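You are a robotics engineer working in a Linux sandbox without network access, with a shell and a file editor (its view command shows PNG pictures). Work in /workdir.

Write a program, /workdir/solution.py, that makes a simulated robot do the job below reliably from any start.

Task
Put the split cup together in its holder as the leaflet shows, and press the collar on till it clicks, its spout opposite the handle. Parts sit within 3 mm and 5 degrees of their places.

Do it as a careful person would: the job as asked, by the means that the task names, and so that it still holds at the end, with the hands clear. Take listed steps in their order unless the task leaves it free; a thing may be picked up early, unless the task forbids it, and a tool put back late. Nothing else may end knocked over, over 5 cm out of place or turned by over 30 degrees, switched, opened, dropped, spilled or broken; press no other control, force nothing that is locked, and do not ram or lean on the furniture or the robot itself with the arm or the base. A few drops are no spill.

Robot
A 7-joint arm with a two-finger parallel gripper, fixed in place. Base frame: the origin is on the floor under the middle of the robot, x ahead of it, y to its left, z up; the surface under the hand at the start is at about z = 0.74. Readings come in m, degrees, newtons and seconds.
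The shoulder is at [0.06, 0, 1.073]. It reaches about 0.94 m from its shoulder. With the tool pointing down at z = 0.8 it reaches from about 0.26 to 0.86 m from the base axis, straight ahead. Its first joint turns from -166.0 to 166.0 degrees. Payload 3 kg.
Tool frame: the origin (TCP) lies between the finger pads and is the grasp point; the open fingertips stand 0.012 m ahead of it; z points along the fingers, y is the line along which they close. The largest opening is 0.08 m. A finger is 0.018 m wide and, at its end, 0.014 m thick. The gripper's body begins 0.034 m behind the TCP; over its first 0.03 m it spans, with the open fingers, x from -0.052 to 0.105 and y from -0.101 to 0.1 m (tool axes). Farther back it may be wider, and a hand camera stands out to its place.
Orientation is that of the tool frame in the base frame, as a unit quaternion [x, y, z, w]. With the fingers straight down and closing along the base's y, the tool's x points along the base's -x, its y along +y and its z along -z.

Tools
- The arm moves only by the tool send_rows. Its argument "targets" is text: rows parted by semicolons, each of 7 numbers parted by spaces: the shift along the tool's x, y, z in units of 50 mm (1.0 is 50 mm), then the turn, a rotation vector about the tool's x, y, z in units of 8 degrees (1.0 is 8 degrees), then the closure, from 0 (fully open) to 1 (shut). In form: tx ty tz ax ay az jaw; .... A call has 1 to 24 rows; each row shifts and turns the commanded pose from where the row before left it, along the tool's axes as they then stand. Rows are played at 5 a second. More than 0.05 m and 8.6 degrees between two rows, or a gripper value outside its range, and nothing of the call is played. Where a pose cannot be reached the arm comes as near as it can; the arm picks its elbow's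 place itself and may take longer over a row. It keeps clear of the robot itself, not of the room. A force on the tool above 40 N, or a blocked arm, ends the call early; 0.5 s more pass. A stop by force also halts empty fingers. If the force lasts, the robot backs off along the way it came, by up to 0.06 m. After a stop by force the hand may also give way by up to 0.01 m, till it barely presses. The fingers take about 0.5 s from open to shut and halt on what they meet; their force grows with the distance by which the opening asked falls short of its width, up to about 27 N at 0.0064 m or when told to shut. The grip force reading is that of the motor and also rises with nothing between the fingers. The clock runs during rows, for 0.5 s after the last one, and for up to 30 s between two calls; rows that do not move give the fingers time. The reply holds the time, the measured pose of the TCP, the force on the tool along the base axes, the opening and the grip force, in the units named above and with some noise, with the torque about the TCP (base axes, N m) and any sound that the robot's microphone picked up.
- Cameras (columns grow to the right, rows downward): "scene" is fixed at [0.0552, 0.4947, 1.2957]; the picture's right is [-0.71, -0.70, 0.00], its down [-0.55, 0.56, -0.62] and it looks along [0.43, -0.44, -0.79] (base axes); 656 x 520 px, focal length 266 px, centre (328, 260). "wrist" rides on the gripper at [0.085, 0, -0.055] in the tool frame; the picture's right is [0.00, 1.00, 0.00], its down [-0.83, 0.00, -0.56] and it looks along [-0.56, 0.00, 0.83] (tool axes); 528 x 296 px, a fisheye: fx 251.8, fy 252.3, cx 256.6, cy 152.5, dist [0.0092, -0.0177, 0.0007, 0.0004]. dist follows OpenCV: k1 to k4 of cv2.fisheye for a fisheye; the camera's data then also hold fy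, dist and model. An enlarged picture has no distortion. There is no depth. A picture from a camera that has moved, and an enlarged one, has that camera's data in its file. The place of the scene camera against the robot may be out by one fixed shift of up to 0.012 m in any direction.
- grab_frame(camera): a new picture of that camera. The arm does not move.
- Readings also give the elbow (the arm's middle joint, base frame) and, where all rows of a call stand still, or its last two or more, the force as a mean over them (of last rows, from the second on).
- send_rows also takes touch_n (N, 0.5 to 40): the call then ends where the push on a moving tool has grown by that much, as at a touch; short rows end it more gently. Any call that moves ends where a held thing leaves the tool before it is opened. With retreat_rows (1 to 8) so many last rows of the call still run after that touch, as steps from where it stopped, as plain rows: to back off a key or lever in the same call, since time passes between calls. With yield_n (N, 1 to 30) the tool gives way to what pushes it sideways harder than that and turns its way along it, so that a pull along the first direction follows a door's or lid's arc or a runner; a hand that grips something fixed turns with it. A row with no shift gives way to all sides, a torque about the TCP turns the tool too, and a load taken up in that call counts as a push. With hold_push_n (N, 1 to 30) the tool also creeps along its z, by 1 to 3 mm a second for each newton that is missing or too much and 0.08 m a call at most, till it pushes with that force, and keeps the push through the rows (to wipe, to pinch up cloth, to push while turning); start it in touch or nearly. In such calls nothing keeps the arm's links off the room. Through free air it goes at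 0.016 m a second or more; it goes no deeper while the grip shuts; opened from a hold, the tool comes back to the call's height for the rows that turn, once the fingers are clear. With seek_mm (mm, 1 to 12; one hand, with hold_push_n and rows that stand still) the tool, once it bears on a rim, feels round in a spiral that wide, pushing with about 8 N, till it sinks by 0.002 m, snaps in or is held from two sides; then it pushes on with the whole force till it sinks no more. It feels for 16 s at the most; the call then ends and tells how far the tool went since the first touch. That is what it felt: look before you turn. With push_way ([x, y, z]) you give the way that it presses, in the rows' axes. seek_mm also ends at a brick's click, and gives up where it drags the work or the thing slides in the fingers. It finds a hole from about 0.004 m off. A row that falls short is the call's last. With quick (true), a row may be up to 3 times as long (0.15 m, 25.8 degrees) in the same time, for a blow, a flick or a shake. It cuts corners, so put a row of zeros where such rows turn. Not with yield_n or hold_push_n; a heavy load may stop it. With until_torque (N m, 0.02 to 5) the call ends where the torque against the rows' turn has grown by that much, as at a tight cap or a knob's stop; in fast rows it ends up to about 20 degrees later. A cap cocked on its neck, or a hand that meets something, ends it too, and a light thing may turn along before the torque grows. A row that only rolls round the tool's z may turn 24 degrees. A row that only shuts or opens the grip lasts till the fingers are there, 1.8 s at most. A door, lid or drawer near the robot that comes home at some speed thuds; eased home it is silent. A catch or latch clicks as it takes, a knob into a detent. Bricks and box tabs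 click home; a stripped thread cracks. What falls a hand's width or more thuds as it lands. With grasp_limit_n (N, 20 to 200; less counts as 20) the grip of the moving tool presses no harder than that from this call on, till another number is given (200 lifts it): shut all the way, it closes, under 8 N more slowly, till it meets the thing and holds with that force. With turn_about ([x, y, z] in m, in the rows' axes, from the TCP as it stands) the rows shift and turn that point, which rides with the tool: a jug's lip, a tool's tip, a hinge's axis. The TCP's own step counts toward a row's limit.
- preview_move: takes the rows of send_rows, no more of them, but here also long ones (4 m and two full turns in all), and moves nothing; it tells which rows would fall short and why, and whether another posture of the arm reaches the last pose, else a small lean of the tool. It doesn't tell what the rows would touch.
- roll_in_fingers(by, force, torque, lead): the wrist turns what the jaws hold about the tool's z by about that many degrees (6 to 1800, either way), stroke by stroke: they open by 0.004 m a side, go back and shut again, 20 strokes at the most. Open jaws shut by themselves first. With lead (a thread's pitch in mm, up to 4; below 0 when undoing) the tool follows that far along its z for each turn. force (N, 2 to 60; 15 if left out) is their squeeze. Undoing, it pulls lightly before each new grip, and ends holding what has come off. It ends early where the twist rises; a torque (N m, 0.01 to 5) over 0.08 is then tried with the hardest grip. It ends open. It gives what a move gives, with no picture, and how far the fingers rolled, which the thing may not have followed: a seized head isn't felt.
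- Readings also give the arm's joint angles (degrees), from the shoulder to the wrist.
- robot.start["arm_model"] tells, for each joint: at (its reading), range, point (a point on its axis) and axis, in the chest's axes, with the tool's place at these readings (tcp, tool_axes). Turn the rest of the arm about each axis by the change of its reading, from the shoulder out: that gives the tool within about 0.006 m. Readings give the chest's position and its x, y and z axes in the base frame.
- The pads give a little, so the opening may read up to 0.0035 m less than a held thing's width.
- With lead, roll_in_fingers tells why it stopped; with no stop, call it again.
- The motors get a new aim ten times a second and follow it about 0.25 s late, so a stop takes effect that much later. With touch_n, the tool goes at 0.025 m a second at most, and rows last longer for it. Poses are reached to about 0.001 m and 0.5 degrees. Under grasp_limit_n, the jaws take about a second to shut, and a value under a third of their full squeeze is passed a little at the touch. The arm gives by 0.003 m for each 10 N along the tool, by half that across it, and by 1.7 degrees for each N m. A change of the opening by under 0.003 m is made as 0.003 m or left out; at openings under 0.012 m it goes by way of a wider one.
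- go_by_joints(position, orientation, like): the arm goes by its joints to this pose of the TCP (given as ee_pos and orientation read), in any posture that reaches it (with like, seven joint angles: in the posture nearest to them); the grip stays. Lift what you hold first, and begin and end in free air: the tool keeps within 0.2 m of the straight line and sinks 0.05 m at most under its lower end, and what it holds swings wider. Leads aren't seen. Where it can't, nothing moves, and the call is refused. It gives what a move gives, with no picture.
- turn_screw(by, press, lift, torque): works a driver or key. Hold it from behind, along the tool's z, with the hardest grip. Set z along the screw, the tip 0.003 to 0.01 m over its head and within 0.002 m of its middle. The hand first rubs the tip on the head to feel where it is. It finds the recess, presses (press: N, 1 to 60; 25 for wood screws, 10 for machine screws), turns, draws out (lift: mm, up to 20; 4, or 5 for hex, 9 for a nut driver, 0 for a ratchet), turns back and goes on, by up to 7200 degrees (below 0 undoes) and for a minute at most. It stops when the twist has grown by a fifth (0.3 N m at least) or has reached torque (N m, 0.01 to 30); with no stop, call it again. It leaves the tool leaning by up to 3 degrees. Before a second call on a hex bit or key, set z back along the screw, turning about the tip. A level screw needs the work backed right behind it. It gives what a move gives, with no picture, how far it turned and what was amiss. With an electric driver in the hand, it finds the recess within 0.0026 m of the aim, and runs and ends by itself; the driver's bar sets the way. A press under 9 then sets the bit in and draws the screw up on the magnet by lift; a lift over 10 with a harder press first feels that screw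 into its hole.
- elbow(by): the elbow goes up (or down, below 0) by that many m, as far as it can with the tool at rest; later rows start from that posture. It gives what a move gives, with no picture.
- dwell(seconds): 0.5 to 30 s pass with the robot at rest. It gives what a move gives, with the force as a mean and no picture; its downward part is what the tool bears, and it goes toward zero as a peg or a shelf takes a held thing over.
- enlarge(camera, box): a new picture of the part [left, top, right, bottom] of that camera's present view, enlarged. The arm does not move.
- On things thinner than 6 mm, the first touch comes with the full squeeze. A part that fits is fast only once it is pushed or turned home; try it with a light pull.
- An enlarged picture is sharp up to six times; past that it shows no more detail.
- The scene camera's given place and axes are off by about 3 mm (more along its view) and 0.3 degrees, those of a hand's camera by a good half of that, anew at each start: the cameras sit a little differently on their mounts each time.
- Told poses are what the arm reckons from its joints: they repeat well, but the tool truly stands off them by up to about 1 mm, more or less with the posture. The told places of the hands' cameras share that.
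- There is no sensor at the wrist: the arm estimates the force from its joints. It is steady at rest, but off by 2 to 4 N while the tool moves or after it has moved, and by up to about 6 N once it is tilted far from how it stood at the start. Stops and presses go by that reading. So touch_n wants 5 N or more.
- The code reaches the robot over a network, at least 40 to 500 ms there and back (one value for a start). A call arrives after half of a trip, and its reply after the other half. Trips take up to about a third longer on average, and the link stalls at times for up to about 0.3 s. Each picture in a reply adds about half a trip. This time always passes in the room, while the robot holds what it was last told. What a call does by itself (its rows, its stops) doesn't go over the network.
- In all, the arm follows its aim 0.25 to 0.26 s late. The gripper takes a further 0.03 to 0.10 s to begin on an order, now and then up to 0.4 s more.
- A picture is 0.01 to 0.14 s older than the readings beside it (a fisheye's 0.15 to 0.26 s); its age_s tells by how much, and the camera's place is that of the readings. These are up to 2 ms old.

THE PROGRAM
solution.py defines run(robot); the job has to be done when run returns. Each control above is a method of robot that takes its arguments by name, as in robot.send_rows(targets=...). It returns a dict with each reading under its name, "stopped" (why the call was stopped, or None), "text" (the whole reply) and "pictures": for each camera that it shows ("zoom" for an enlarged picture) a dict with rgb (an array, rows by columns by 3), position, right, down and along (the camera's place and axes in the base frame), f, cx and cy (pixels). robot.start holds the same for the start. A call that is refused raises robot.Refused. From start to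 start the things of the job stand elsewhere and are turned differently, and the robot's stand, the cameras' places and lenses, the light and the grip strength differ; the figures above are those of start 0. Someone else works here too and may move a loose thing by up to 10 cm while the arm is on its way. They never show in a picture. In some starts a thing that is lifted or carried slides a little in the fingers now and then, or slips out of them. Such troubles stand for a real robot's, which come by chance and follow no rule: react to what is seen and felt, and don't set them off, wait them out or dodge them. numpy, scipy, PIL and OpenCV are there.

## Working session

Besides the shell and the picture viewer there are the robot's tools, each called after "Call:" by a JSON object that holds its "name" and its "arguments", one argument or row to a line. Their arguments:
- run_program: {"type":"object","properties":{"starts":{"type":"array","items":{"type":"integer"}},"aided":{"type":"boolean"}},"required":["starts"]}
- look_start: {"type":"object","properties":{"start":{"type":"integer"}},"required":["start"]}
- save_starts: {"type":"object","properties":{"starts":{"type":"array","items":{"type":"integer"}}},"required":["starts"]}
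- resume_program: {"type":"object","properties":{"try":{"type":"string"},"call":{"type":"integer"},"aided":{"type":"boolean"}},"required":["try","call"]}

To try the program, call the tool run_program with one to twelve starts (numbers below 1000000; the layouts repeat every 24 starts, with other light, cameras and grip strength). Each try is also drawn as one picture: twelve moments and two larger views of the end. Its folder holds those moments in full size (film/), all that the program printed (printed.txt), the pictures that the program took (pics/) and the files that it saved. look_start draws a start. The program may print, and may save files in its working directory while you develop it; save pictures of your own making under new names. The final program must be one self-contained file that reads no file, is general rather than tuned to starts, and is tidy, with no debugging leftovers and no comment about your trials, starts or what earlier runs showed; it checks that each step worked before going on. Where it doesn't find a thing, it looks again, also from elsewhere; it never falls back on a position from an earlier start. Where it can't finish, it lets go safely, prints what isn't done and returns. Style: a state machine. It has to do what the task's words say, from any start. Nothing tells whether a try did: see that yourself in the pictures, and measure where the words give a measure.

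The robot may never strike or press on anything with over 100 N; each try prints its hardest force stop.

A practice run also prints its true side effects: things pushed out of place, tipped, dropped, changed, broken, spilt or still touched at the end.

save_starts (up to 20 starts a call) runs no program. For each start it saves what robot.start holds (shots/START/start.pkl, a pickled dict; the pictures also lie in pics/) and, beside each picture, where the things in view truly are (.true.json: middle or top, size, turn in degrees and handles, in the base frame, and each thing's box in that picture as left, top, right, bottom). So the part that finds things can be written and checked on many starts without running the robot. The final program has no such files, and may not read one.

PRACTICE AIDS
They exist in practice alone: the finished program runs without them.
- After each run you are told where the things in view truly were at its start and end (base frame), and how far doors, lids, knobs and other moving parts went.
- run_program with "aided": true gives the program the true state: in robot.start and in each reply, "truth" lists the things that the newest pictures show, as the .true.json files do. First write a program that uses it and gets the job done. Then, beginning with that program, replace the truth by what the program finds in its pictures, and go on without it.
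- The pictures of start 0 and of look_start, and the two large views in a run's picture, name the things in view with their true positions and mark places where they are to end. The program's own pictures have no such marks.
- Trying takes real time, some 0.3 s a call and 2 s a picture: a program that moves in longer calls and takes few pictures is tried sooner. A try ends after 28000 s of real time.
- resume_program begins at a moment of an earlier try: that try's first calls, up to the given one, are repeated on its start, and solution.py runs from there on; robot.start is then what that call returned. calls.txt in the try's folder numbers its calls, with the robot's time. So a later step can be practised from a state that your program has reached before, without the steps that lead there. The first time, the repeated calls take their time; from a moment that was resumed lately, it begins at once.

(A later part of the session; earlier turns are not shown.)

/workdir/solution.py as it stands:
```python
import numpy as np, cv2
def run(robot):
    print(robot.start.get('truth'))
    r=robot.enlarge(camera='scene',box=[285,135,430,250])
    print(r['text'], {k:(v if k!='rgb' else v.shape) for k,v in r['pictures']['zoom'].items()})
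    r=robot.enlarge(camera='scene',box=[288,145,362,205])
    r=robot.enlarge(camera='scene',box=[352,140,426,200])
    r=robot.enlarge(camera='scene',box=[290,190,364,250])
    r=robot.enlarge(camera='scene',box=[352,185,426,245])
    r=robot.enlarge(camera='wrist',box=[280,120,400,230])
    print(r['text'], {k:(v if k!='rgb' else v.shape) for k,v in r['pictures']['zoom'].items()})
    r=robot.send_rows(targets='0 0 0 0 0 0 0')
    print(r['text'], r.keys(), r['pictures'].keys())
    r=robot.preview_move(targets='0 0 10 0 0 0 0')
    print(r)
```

View /workdir/tmp/a.png

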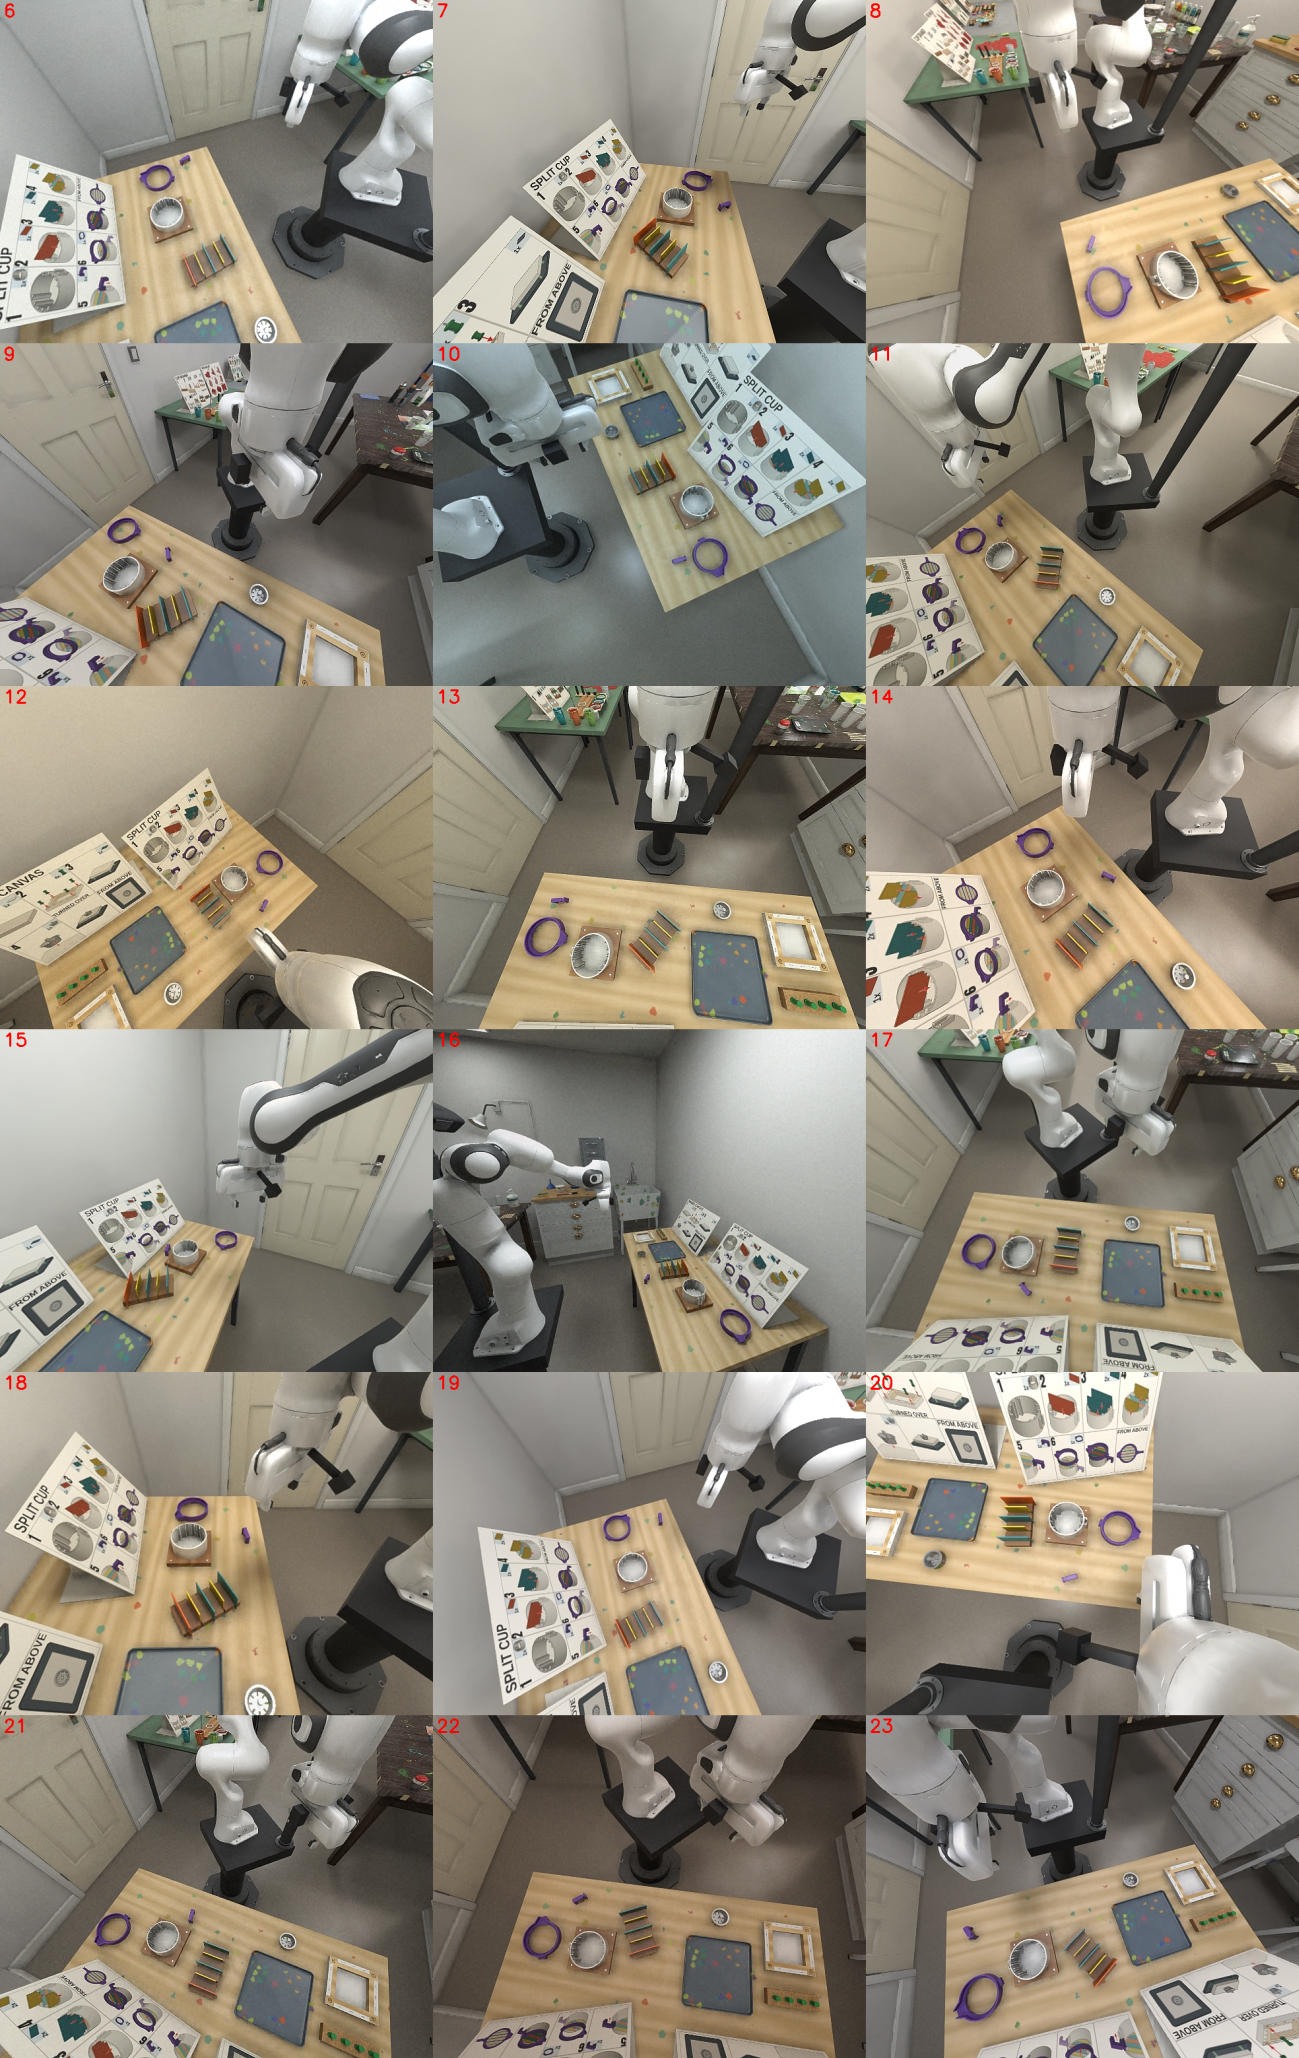

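Call:
{"name": "run_program", "arguments": {
  "starts": [2],
  "aided": true
}}

```text
start 2: the program ran to its end; ended at 1 s after 8 calls; force stops 0; side effects: none; picture: runs/004_start2/film.png
truly, at the start (base frame, m): short divider middle [0.521, 0.583, 0.775], turned -17.0 degrees; medium divider middle [0.492, 0.491, 0.775], turned -17.0 degrees; long divider middle [0.53, 0.613, 0.775], turned -17.0 degrees; medium divider middle [0.511, 0.552, 0.775], turned -17.0 degrees; short divider middle [0.502, 0.522, 0.775], turned -17.0 degrees; slide-in handle middle [0.617, 0.28, 0.756], turned 173.0 degrees; spout collar middle [0.788, 0.325, 0.752], turned -160.0 degrees; split cup body middle [0.669, 0.444, 0.777], turned -45.0 degrees; slotted block middle [0.511, 0.552, 0.751], turned -17.0 degrees
truly, at the end (base frame, m): short divider middle [0.521, 0.583, 0.775], turned -17.0 degrees; medium divider middle [0.492, 0.491, 0.775], turned -17.0 degrees; long divider middle [0.53, 0.613, 0.775], turned -17.0 degrees; medium divider middle [0.511, 0.552, 0.775], turned -17.0 degrees; short divider middle [0.502, 0.522, 0.775], turned -17.0 degrees; slide-in handle middle [0.617, 0.28, 0.756], turned 173.0 degrees; spout collar middle [0.788, 0.325, 0.752], turned -160.0 degrees; split cup body middle [0.669, 0.444, 0.777], turned -45.0 degrees; slotted block middle [0.511, 0.552, 0.751], turned -17.0 degrees
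'cx': 194.6, 'cy': 565.2, 'age_s': 0.082, 'rgb': (520, 656, 3)}
3.67 times; it has an f, cx and cy of its own {'position': array([0.3667, 0.3002, 1.105 ]), 'right': array([0.0022, 1.    , 0.0012]), 'down': array([ 0.8267, -0.0026,  0.5626]), 'along': array([ 5.626e-01, -3.000e-04, -8.268e-01]), 'f': 924.7, 'cx': -86.4, 'cy': 165.7, 'age_s': 0.236, 'rgb': (528, 528, 3)}
time: 1.3
ee_pos: [0.452, 0.3006, 1.0505]
orientation: [0.0, 1.0, 0.001, 0.0]
contact_force: [0.0, 0.0, 0.0]
mean force: [0.0, 0.0, 0.03]
torque: [-0.01, -0.01, -0.01]
width: 0.0801
grip_force: 0.2
joint angles: [37.4, -7.8, 0.0, 130.8, 0.1, 57.0, 37.4]
elbow: [0.091, 0.0243, 1.397]
joints allow a turn about the tool's z of: [80.0, -250.0]
chest position: [-0.0, -0.0001, 1.073]
chest axes: [[1.0, 0.0, 0.0], [0.0, 1.0, 0.0], [0.0, 0.0, 1.0]] dict_keys(['stopped', 'text', 'time', 'ee_pos', 'orientation', 'contact_force', 'mean force', 'torque', 'width', 'grip_force', 'joint angles', 'elbow', "joints allow a turn about the tool's z of", 'chest position', 'chest axes', 'truth', 'pictures']) dict_keys([])
{'stopped': None, 'text': 'every row is in reach', 'every row is in reach': '', 'truth': [{'name': 'short divider', 'centre': [0.521, 0.583, 0.775], 'size': [0.069, 0.003, 0.058], 'yaw': -17.0, 'tilt': 0, 'foot_top_z': [0.746, 0.804]}, {'name': 'medium divider', 'centre': [0.492, 0.491, 0.775], 'size': [0.092, 0.003, 0.058], 'yaw': -17.0, 'tilt': 0, 'foot_top_z': [0.746, 0.804]}, {'name': 'long divider', 'centre': [0.53, 0.613, 0.775], 'size': [0.099, 0.003, 0.058], 'yaw': -17.0, 'tilt': 0, 'foot_top_z': [0.746, 0.804]}, {'name': 'medium divider', 'centre': [0.511, 0.552, 0.775], 'size': [0.092, 0.003, 0.058], 'yaw': -17.0, 'tilt': 0, 'foot_top_z': [0.746, 0.804]}, {'name': 'short divider', 'centre': [0.502, 0.522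, 0.775], 'size': [0.069, 0.003, 0.058], 'yaw': -17.0, 'tilt': 0, 'foot_top_z': [0.746, 0.804]}, {'name': 'slide-in handle', 'centre': [0.617, 0.28, 0.756], 'size': [0.046, 0.016, 0.032], 'yaw': 173.0, 'tilt': 0, 'foot_top_z': [0.74, 0.772]}, {'name': 'spout collar', 'centre': [0.788, 0.325, 0.752], 'size': [0.136, 0.113, 0.024], 'yaw': -160.0, 'tilt': 0, 'foot_top_z': [0.74, 0.764]}, {'name': 'split cup body', 'centre': [0.669, 0.444, 0.777], 'size': [0.114, 0.105, 0.062], 'yaw': -45.0, 'tilt': 0, 'foot_top_z': [0.746, 0.808]}, {'name': 'slotted block', 'centre': [0.511, 0.552, 0.751], 'size': [0.08, 0.16, 0.022], 'yaw': -17.0, 'tilt': 0, 'foot_top_z': [0.74, 0.762]}], 'pictures': {}}
```

```bash
cd /workdir && ls -R runs/004_start2; cat runs/004_start2/calls.txt; python3 -c "
import cv2,numpy as np,glob
f=sorted(glob.glob('runs/004_start2/pics/*zoom*.png'))
a=[cv2.resize(cv2.imread(x),(820,660),interpolation=cv2.INTER_CUBIC) for x in f[1:5]]
cv2.imwrite('tmp/a.png',np.vstack([np.hstack(a[:2]),np.hstack(a[2:])]))"
```

```text
runs/004_start2:
calls.txt
film
film.png
pics
printed.txt
solution.py

runs/004_start2/film:
00_0s.png
01_0s.png
02_0s.png
03_0s.png
04_0s.png
05_0s.png
06_1s.png
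07_1s.png
08_1s.png
09_1s.png
10_1s.png
11_1s.png

runs/004_start2/pics:
000_scene.json
000_scene.png
000_wrist.json
000_wrist.png
001_zoom.json
001_zoom.png
002_zoom.json
002_zoom.png
003_zoom.json
003_zoom.png
004_zoom.json
004_zoom.png
005_zoom.json
005_zoom.png
006_zoom.json
006_zoom.png
1 0.1 s enlarge
2 0.1 s enlarge
3 0.2 s enlarge
4 0.3 s enlarge
5 0.4 s enlarge
6 0.5 s enlarge
7 1.3 s send_rows
8 1.3 s preview_move
```

View /workdir/tmp/a.png

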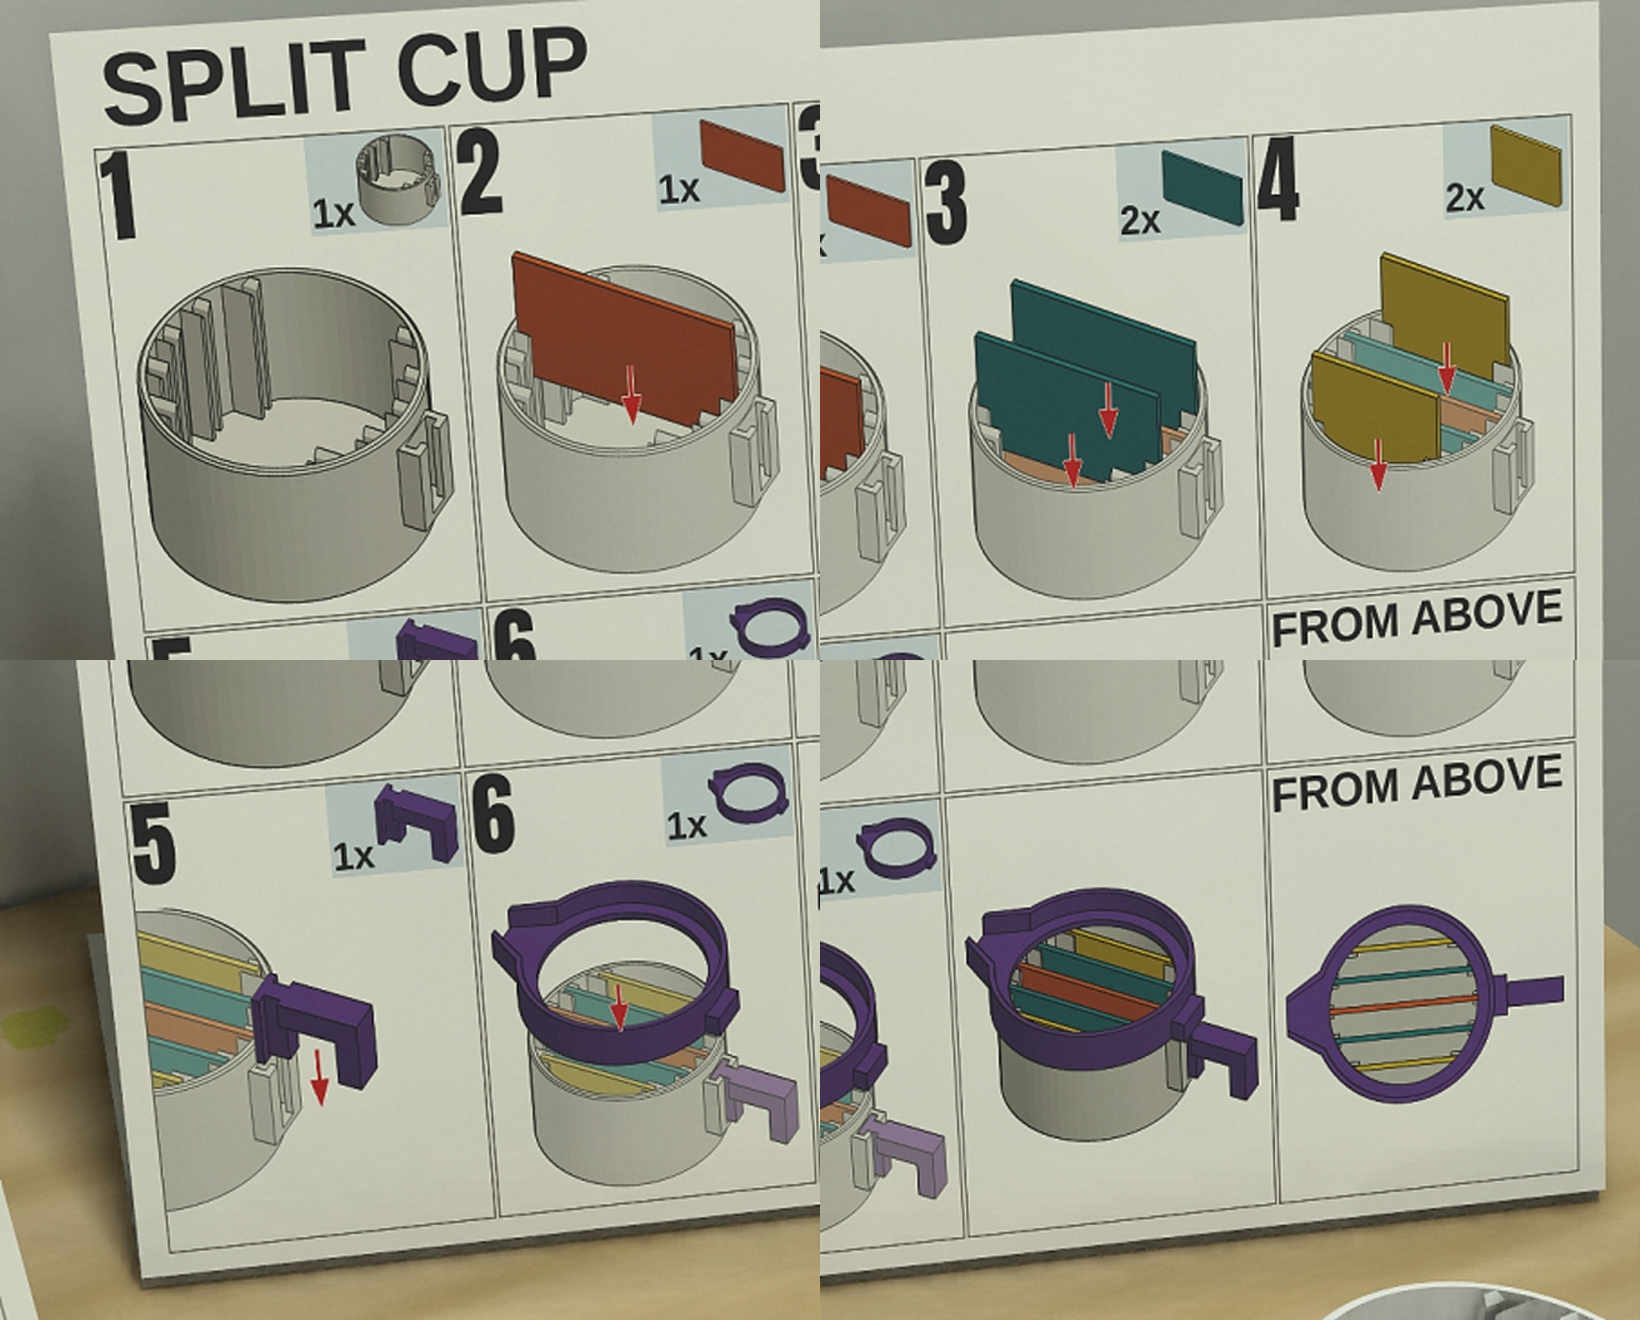

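```bash
cd /workdir && mkdir -p dev && cat > dev/base.py <<'E'
import numpy as np, cv2, pickle
from scipy.spatial.transform import Rotation as Rot

def down(yaw, pitch=0.0, roll=0.0):
    """tool pointing down; camera looks toward yaw; pitch>0 swings the camera axis toward vertical"""
    R0=np.diag([-1.,1,-1])
    return Rot.from_euler('z',yaw,degrees=True).as_matrix()@R0@Rot.from_euler('y',pitch,degrees=True).as_matrix()@Rot.from_euler('x',roll,degrees=True).as_matrix()

CAM=np.array([0.085,0,-0.055]); ALONG=np.array([-0.5622,0,0.8271])
class Arm:
    def __init__(s,robot):
        s.r=robot; s.jaw=0.0; s.take(robot.start); s.log=[]
    def take(s,rep):
        s.rep=rep
        s.p=np.array(rep['ee_pos']); s.R=Rot.from_quat(rep['orientation']).as_matrix()
        return rep
    def rows(s,p,R,step=0.04,ang=7.5,jaw=None):
        if jaw is not None: s.jaw=jaw
        rv=Rot.from_matrix(s.R.T@R).as_rotvec()
        n=max(1,int(np.ceil(np.linalg.norm(p-s.p)/step)),int(np.ceil(np.degrees(np.linalg.norm(rv))/ang)))
        out=[];Rc=s.R
        for i in range(n):
            t=Rc.T@(p-s.p)/n/0.05
            out.append(list(t)+list(np.degrees(rv)/n/8)+[s.jaw])
            Rc=Rc@Rot.from_rotvec(rv/n).as_matrix()
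        return out
    def send(s,rows,**k):
        for i in range(0,len(rows),24):
            s.take(s.r.send_rows(targets='; '.join(' '.join('%.5f'%v for v in r) for r in rows[i:i+24]),**k))
            if s.rep['stopped']: print('STOP',s.rep['stopped']);break
        return s.rep
    def go(s,p,R=None,step=0.04,jaw=None,**k):
        p=np.array(p,float); R=s.R if R is None else R
        rep=s.send(s.rows(p,R,step,jaw=jaw),**k)
        print('go',np.round(p,4),'err mm',np.round((s.p-p)*1000,1),'deg',np.round(Rot.from_matrix(s.R@R.T).as_rotvec(degrees=True),2),'F',rep['contact_force'],'w',rep['width'],'t',rep['time'])
        return rep
    def grip(s,jaw,n=1,**k):
        s.jaw=jaw
        rep=s.send([[0]*6+[jaw]]*n,**k); print('grip',jaw,rep['width'],rep['grip_force'],rep['contact_force']); return rep
    def aim(s,pt,yaw,pitch,dist):
        R=down(yaw,pitch)
        return np.array(pt)-R@ALONG*dist-R@CAM,R
    def zoom(s,box,cam='wrist',tag=''):
        r=s.r.enlarge(camera=cam,box=[int(b) for b in box]); z=dict(r['pictures']['zoom']); z['p']=s.p.copy(); z['R']=s.R.copy(); z['tag']=tag; z['rep']={k:v for k,v in s.rep.items() if k!='pictures'}; z['truth']=r.get('truth'); s.log.append(z); return z
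    def grab(s,cam='wrist',tag=''):
        r=s.r.grab_frame(camera=cam); z=dict(r['pictures'][cam]); z['p']=s.p.copy(); z['R']=s.R.copy(); z['tag']=tag; z['rep']={k:v for k,v in s.rep.items() if k!='pictures'}; z['truth']=r.get('truth'); s.log.append(z); return z
    def save(s): pickle.dump(s.log,open('log.pkl','wb'))
def find(truth,name): return [t for t in truth if name in t['name']]
E
cat > dev/e1.py <<'E'
def run(robot):
    a=Arm(robot); T=robot.start['truth']
    cup=find(T,'cup body')[0]; col=find(T,'collar')[0]; han=find(T,'handle')[0]; blk=find(T,'block')[0]
    c=np.array(cup['centre'])
    c[:2]-=0.0045*np.array([np.cos(np.radians(-45)),np.sin(np.radians(-45))]); c[2]=0.808
    # straight above the cup
    a.go(*a.aim(c,45,34,0.20)); a.go(*a.aim(c,45,34,0.20)); a.grab(); a.zoom([256-85,152-85,256+85,152+85])
    for dx in (-50,0,50):
        a.zoom([256+dx-44,152-44,256+dx+44,152+44])
    a.go(*a.aim(c,45,0,0.20)); a.grab(); a.zoom([256-85,152-85,256+85,152+85])
    a.go(*a.aim(c,135,0,0.20)); a.grab(); a.zoom([256-85,152-85,256+85,152+85]); a.zoom([256-44,60,256+44,148]);a.zoom([256-44,150,256+44,238])
    a.go(*a.aim(c,45,0,0.25))
    k=np.array(col['centre'])
    a.go(*a.aim(k,45,34,0.22)); a.grab(); a.zoom([256-85,152-85,256+85,152+85])
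    a.go(*a.aim(k,45,0,0.22)); a.grab(); a.zoom([256-85,152-85,256+85,152+85])
    k=np.array(han['centre'])
    a.go(*a.aim(k,60,34,0.2)); a.grab(); a.zoom([256-44,152-44,256+44,152+44])
    a.go(*a.aim(k,60,-10,0.2)); a.grab(); a.zoom([256-44,152-44,256+44,152+44])
    a.go(*a.aim(k,-10,0,0.2)); a.grab(); a.zoom([256-44,152-44,256+44,152+44])
    a.go(*a.aim(c,20,0,0.3))
    k=np.array(blk['centre'])+[0,0,0.04]
    a.go(*a.aim(k,-53,0,0.25)); a.grab(); a.zoom([256-100,152-100,256+100,152+100])
    a.save()
E
cat dev/base.py dev/e1.py > solution.py
```

```text
(no output)
```

Call:
{"name": "run_program", "arguments": {
  "starts": [0],
  "aided": true
}}

```text
start 0: the program ran to its end; ended at 31 s after 35 calls; force stops 0; side effects: none; picture: runs/005_start0/film.png
truly, at the start (base frame, m): short divider middle [0.355, 0.499, 0.775], turned -53.0 degrees; medium divider middle [0.279, 0.44, 0.775], turned -53.0 degrees; long divider middle [0.381, 0.518, 0.775], turned -53.0 degrees; medium divider middle [0.33, 0.479, 0.775], turned -53.0 degrees; short divider middle [0.304, 0.46, 0.775], turned -53.0 degrees; slide-in handle middle [0.503, 0.245, 0.756], turned -30.0 degrees; spout collar middle [0.593, 0.287, 0.752], turned -47.0 degrees; split cup body middle [0.457, 0.373, 0.777], turned -45.0 degrees; slotted block middle [0.33, 0.479, 0.751], turned -53.0 degrees; split cup leaflet middle [0.648, 0.547, 0.873], turned -39.0 degrees; drip tray middle [0.182, 0.67, 0.747], turned -45.0 degrees; pouring strainer middle [0.058, 0.546, 0.757], turned -45.0 degrees
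truly, at the end (base frame, m): short divider middle [0.355, 0.499, 0.775], turned -53.0 degrees; medium divider middle [0.279, 0.44, 0.775], turned -53.0 degrees; long divider middle [0.381, 0.518, 0.775], turned -53.0 degrees; medium divider middle [0.33, 0.479, 0.775], turned -53.0 degrees; short divider middle [0.304, 0.46, 0.775], turned -53.0 degrees; slide-in handle middle [0.503, 0.245, 0.756], turned -30.0 degrees; spout collar middle [0.593, 0.287, 0.752], turned -47.0 degrees; slotted block middle [0.33, 0.479, 0.751], turned -53.0 degrees; drip tray middle [0.182, 0.67, 0.747], turned -45.0 degrees; split cup body middle [0.457, 0.373, 0.777], turned -45.0 degrees; pouring strainer middle [0.058, 0.546, 0.757], turned -45.0 degrees; split cup leaflet middle [0.648, 0.547, 0.873], turned -39.0 degrees; canvas leaflet middle [0.301, 0.923, 0.873], turned -45.0 degrees
go [0.4814 0.4038 0.9149] err mm [-0.3 -0.2  0.3] deg [0.12 0.05 0.1 ] F [-3.0, -0.5, 1.5] w 0.08 t 2.2
go [0.4814 0.4038 0.9149] err mm [ 0.4 -0.3 -0.2] deg [-0.03 -0.04 -0.11] F [-2.0, -0.2, 0.5] w 0.08 t 3.0
go [0.4344 0.3568 0.9184] err mm [0.2 0.6 0.3] deg [-0.32 -0.13 -0.23] F [-0.6, 1.3, 0.3] w 0.08 t 5.9
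go [0.4732 0.3568 0.9184] err mm [-0.4 -0.2 -0.7] deg [0.09 0.21 0.59] F [-0.2, -0.7, 1.1] w 0.08 t 9.6
go [0.4145 0.3369 0.9598] err mm [-0.4  0.4  0.5] deg [ 0.03 -0.36 -0.33] F [-0.8, 0.7, 1.7] w 0.08 t 13.8
go [0.6205 0.3145 0.8789] err mm [ 0.5  0.6 -0.3] deg [ 0.39  0.25 -0.05] F [0.3, 1.4, -0.2] w 0.08 t 15.7
go [0.5656 0.2596 0.879 ] err mm [-0.7 -0.  -1.1] deg [-0.32 -0.13  0.03] F [-0.9, 0.4, 0.0] w 0.08 t 17.9
go [0.5225 0.2788 0.8629] err mm [ 0.7 -0.8  0.2] deg [ 0.17  0.17 -0.14] F [-0.3, 0.2, -1.3] w 0.08 t 20.1
go [0.4799 0.205  0.86  ] err mm [-0.   0.1  0.4] deg [0.15 0.   0.4 ] F [-0.4, 2.1, 0.9] w 0.08 t 22.5
go [0.476  0.2498 0.8664] err mm [-0.4  0.  -0.6] deg [-0.32  0.26 -0.55] F [0.7, 2.3, 0.0] w 0.08 t 25.6
go [0.3752 0.3476 1.0011] err mm [-1.5 -1.1  0.3] deg [ 0.06 -0.34  0.62] F [0.7, 2.5, 0.3] w 0.08 t 27.8
go [0.2966 0.5234 0.9428] err mm [ 1.2  1.1 -0.3] deg [ 0.05  0.36 -0.23] F [-0.7, 0.9, -0.7] w 0.08 t 30.6
```

```bash
cd /workdir && cat > dev/mont.py <<'E'
import sys,pickle,cv2,numpy as np
def mont(ims,cols=3,size=None,out='tmp/a.png'):
    if size: ims=[cv2.resize(i,None,fx=size/max(i.shape[:2]),fy=size/max(i.shape[:2]),interpolation=cv2.INTER_CUBIC if size>max(i.shape[:2]) else cv2.INTER_AREA) for i in ims]
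    h=max(i.shape[0] for i in ims);w=max(i.shape[1] for i in ims)
    ims=[np.pad(i,((0,h-i.shape[0]),(0,w-i.shape[1]),(0,0))) for i in ims]
    while len(ims)%cols: ims.append(np.zeros_like(ims[0]))
    cv2.imwrite('/workdir/'+out,np.vstack([np.hstack(ims[i:i+cols]) for i in range(0,len(ims),cols)])[:,:,::-1])
if __name__=='__main__':
    L=pickle.load(open(sys.argv[1]+'/log.pkl','rb'))
    idx=eval(sys.argv[2]); ims=[]
    for i in idx:
        im=L[i]['rgb'].copy(); cv2.putText(im,f"{i} {L[i].get('tag','')}",(4,18),0,0.6,(255,0,0),2); ims.append(im)
    mont(ims,int(sys.argv[3]),int(sys.argv[4]) if len(sys.argv)>4 else None)
E
ls runs/005_start0; python3 dev/mont.py runs/005_start0 "[1,2,3,4,6,8,9,10]" 3 640
```

```text
calls.txt
film
film.png
log.pkl
pics
printed.txt
solution.py
```

View /workdir/tmp/a.png

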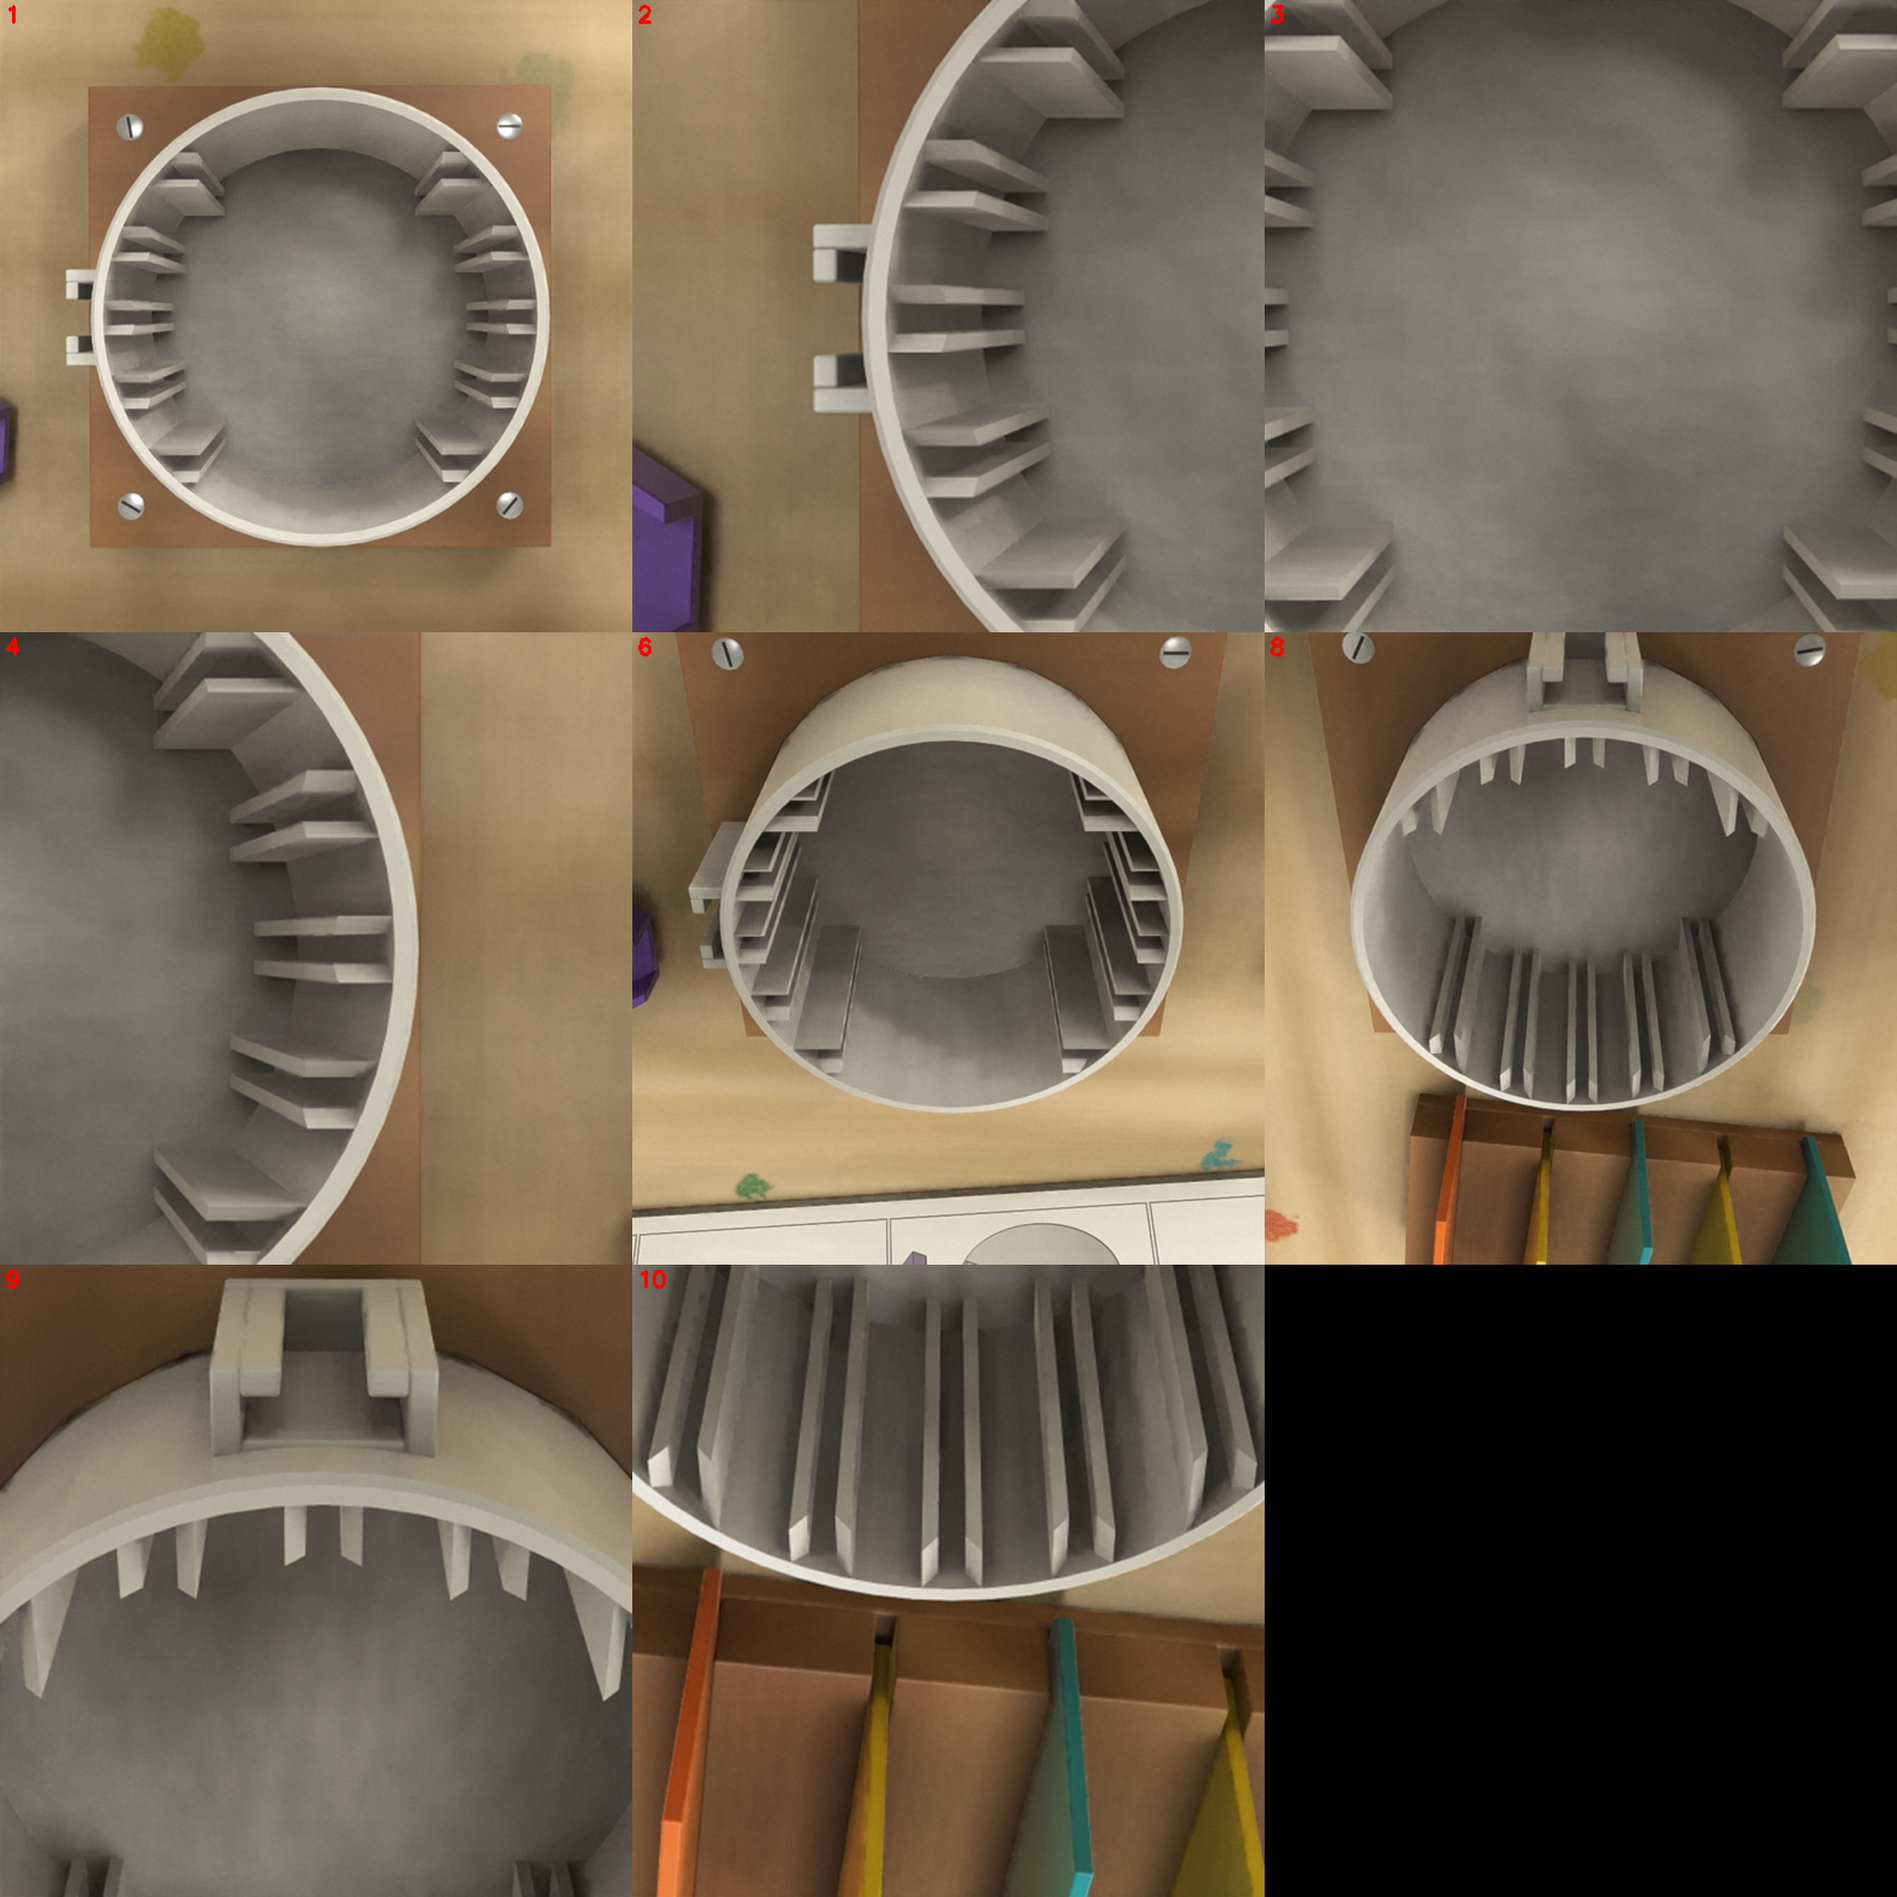

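```bash
cd /workdir && python3 dev/mont.py runs/005_start0 "[12,14,16,18,20,22]" 3 528
```

```text
(no output)
```

View /workdir/tmp/a.png

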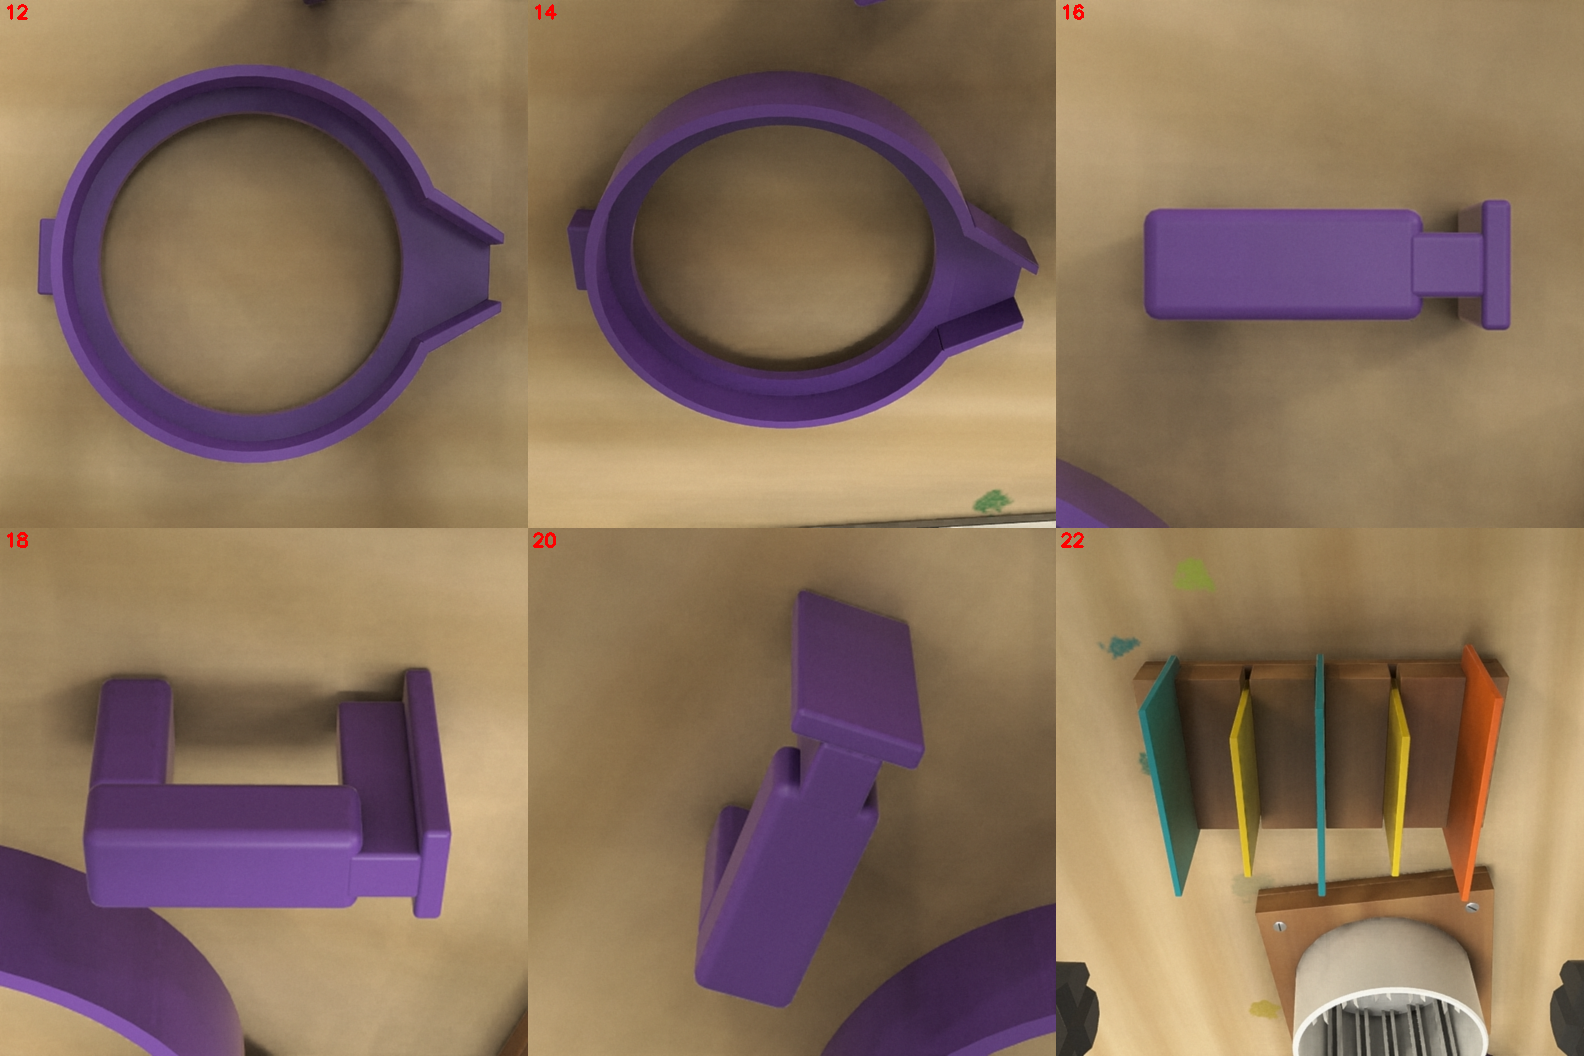

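```bash
cd /workdir && cat > dev/geo.py <<'E'
import numpy as np, cv2
def project(c,P):
    d=np.asarray(P,float)-c['position']
    x=d@c['right'];y=d@c['down'];z=d@c['along']
    if c.get('model')=='fisheye':
        r=np.hypot(x,y)+1e-12; th=np.arctan2(r,z); k=c['dist']; t2=th*th
        td=th*(1+t2*(k[0]+t2*(k[1]+t2*(k[2]+t2*k[3]))))
        return np.stack([c['cx']+c['f']*td*x/r,c['cy']+c['fy']*td*y/r],-1)
    return np.stack([c['cx']+c['f']*x/z,c['cy']+c['f']*y/z],-1)
def rect(c,o,ex,ey,lim,s=10,grid=5):
    """plane through o with axes ex,ey; lim=(x0,x1,y0,y1) mm; s px/mm; y up"""
    xs=np.arange(lim[0]*s,lim[1]*s)/s; ys=np.arange(lim[3]*s,lim[2]*s,-1)/s
    X,Y=np.meshgrid(xs,ys)
    P=np.asarray(o)+X[...,None]*np.asarray(ex)/1000+Y[...,None]*np.asarray(ey)/1000
    uv=project(c,P).astype(np.float32)-0.5
    im=cv2.remap(c['rgb'],uv[...,0],uv[...,1],cv2.INTER_CUBIC)
    if grid:
        ov=im.copy()
        for x in range(int(np.ceil(lim[0]/grid))*grid,int(lim[1]),grid):
            u=int(round((x-lim[0])*s)); cv2.line(ov,(u,0),(u,im.shape[0]),(0,255,255),1); cv2.putText(im,str(x),(u+2,12),0,0.35,(255,255,0));cv2.putText(ov,str(x),(u+2,12),0,0.35,(255,255,0))
        for y in range(int(np.ceil(lim[2]/grid))*grid,int(lim[3]),grid):
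            v=int(round((lim[3]-y)*s)); cv2.line(ov,(0,v),(im.shape[1],v),(0,255,255),1); cv2.putText(im,str(y),(2,v-2),0,0.35,(255,255,0));cv2.putText(ov,str(y),(2,v-2),0,0.35,(255,255,0))
        im=cv2.addWeighted(im,0.7,ov,0.3,0)
    return im
def ax(yaw):
    a=np.radians(yaw); return np.array([np.cos(a),np.sin(a),0]),np.array([-np.sin(a),np.cos(a),0])
E
cat > tmp/m.py <<'E'
import sys; sys.path.insert(0,'dev')
from geo import *; from mont import *
L=pickle.load(open('runs/005_start0/log.pkl','rb'))
for i in (1,2,6,8,12,16): print(L[i]['f'],L[i]['cx'],L[i]['cy'],L[i]['position'],L[i]['along'])
ex,ey=ax(-45)
c=np.array([0.457,0.373,0.808])-0.0045*ex
mont([rect(L[2],c,ex,ey,(20,70,-40,40),10),rect(L[2],c-[0,0,0.014],ex,ey,(20,70,-40,40),10),rect(L[2],c-[0,0,0.059],ex,ey,(20,70,-40,40),10)],3)
E
python3 tmp/m.py
```

```text
722.5 265.7 265.5 [0.4543 0.3762 1.0072] [ 0.003   0.0036 -1.    ]
1418.7 564.7 266.8 [0.4543 0.3762 1.0072] [ 0.003   0.0037 -1.    ]
722.5 265.7 265.5 [0.3745 0.2984 0.9733] [ 0.3995  0.3915 -0.829 ]
722.5 265.7 265.5 [0.5339 0.2976 0.9724] [-0.4022  0.3975 -0.8247]
722.5 265.7 265.5 [0.5932 0.2872 0.9699] [-8.0e-04  7.6e-03 -1.0e+00]
1480.8 267.3 266.9 [0.5039 0.2443 0.9557] [-9.0e-04  6.1e-03 -1.0e+00]
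```

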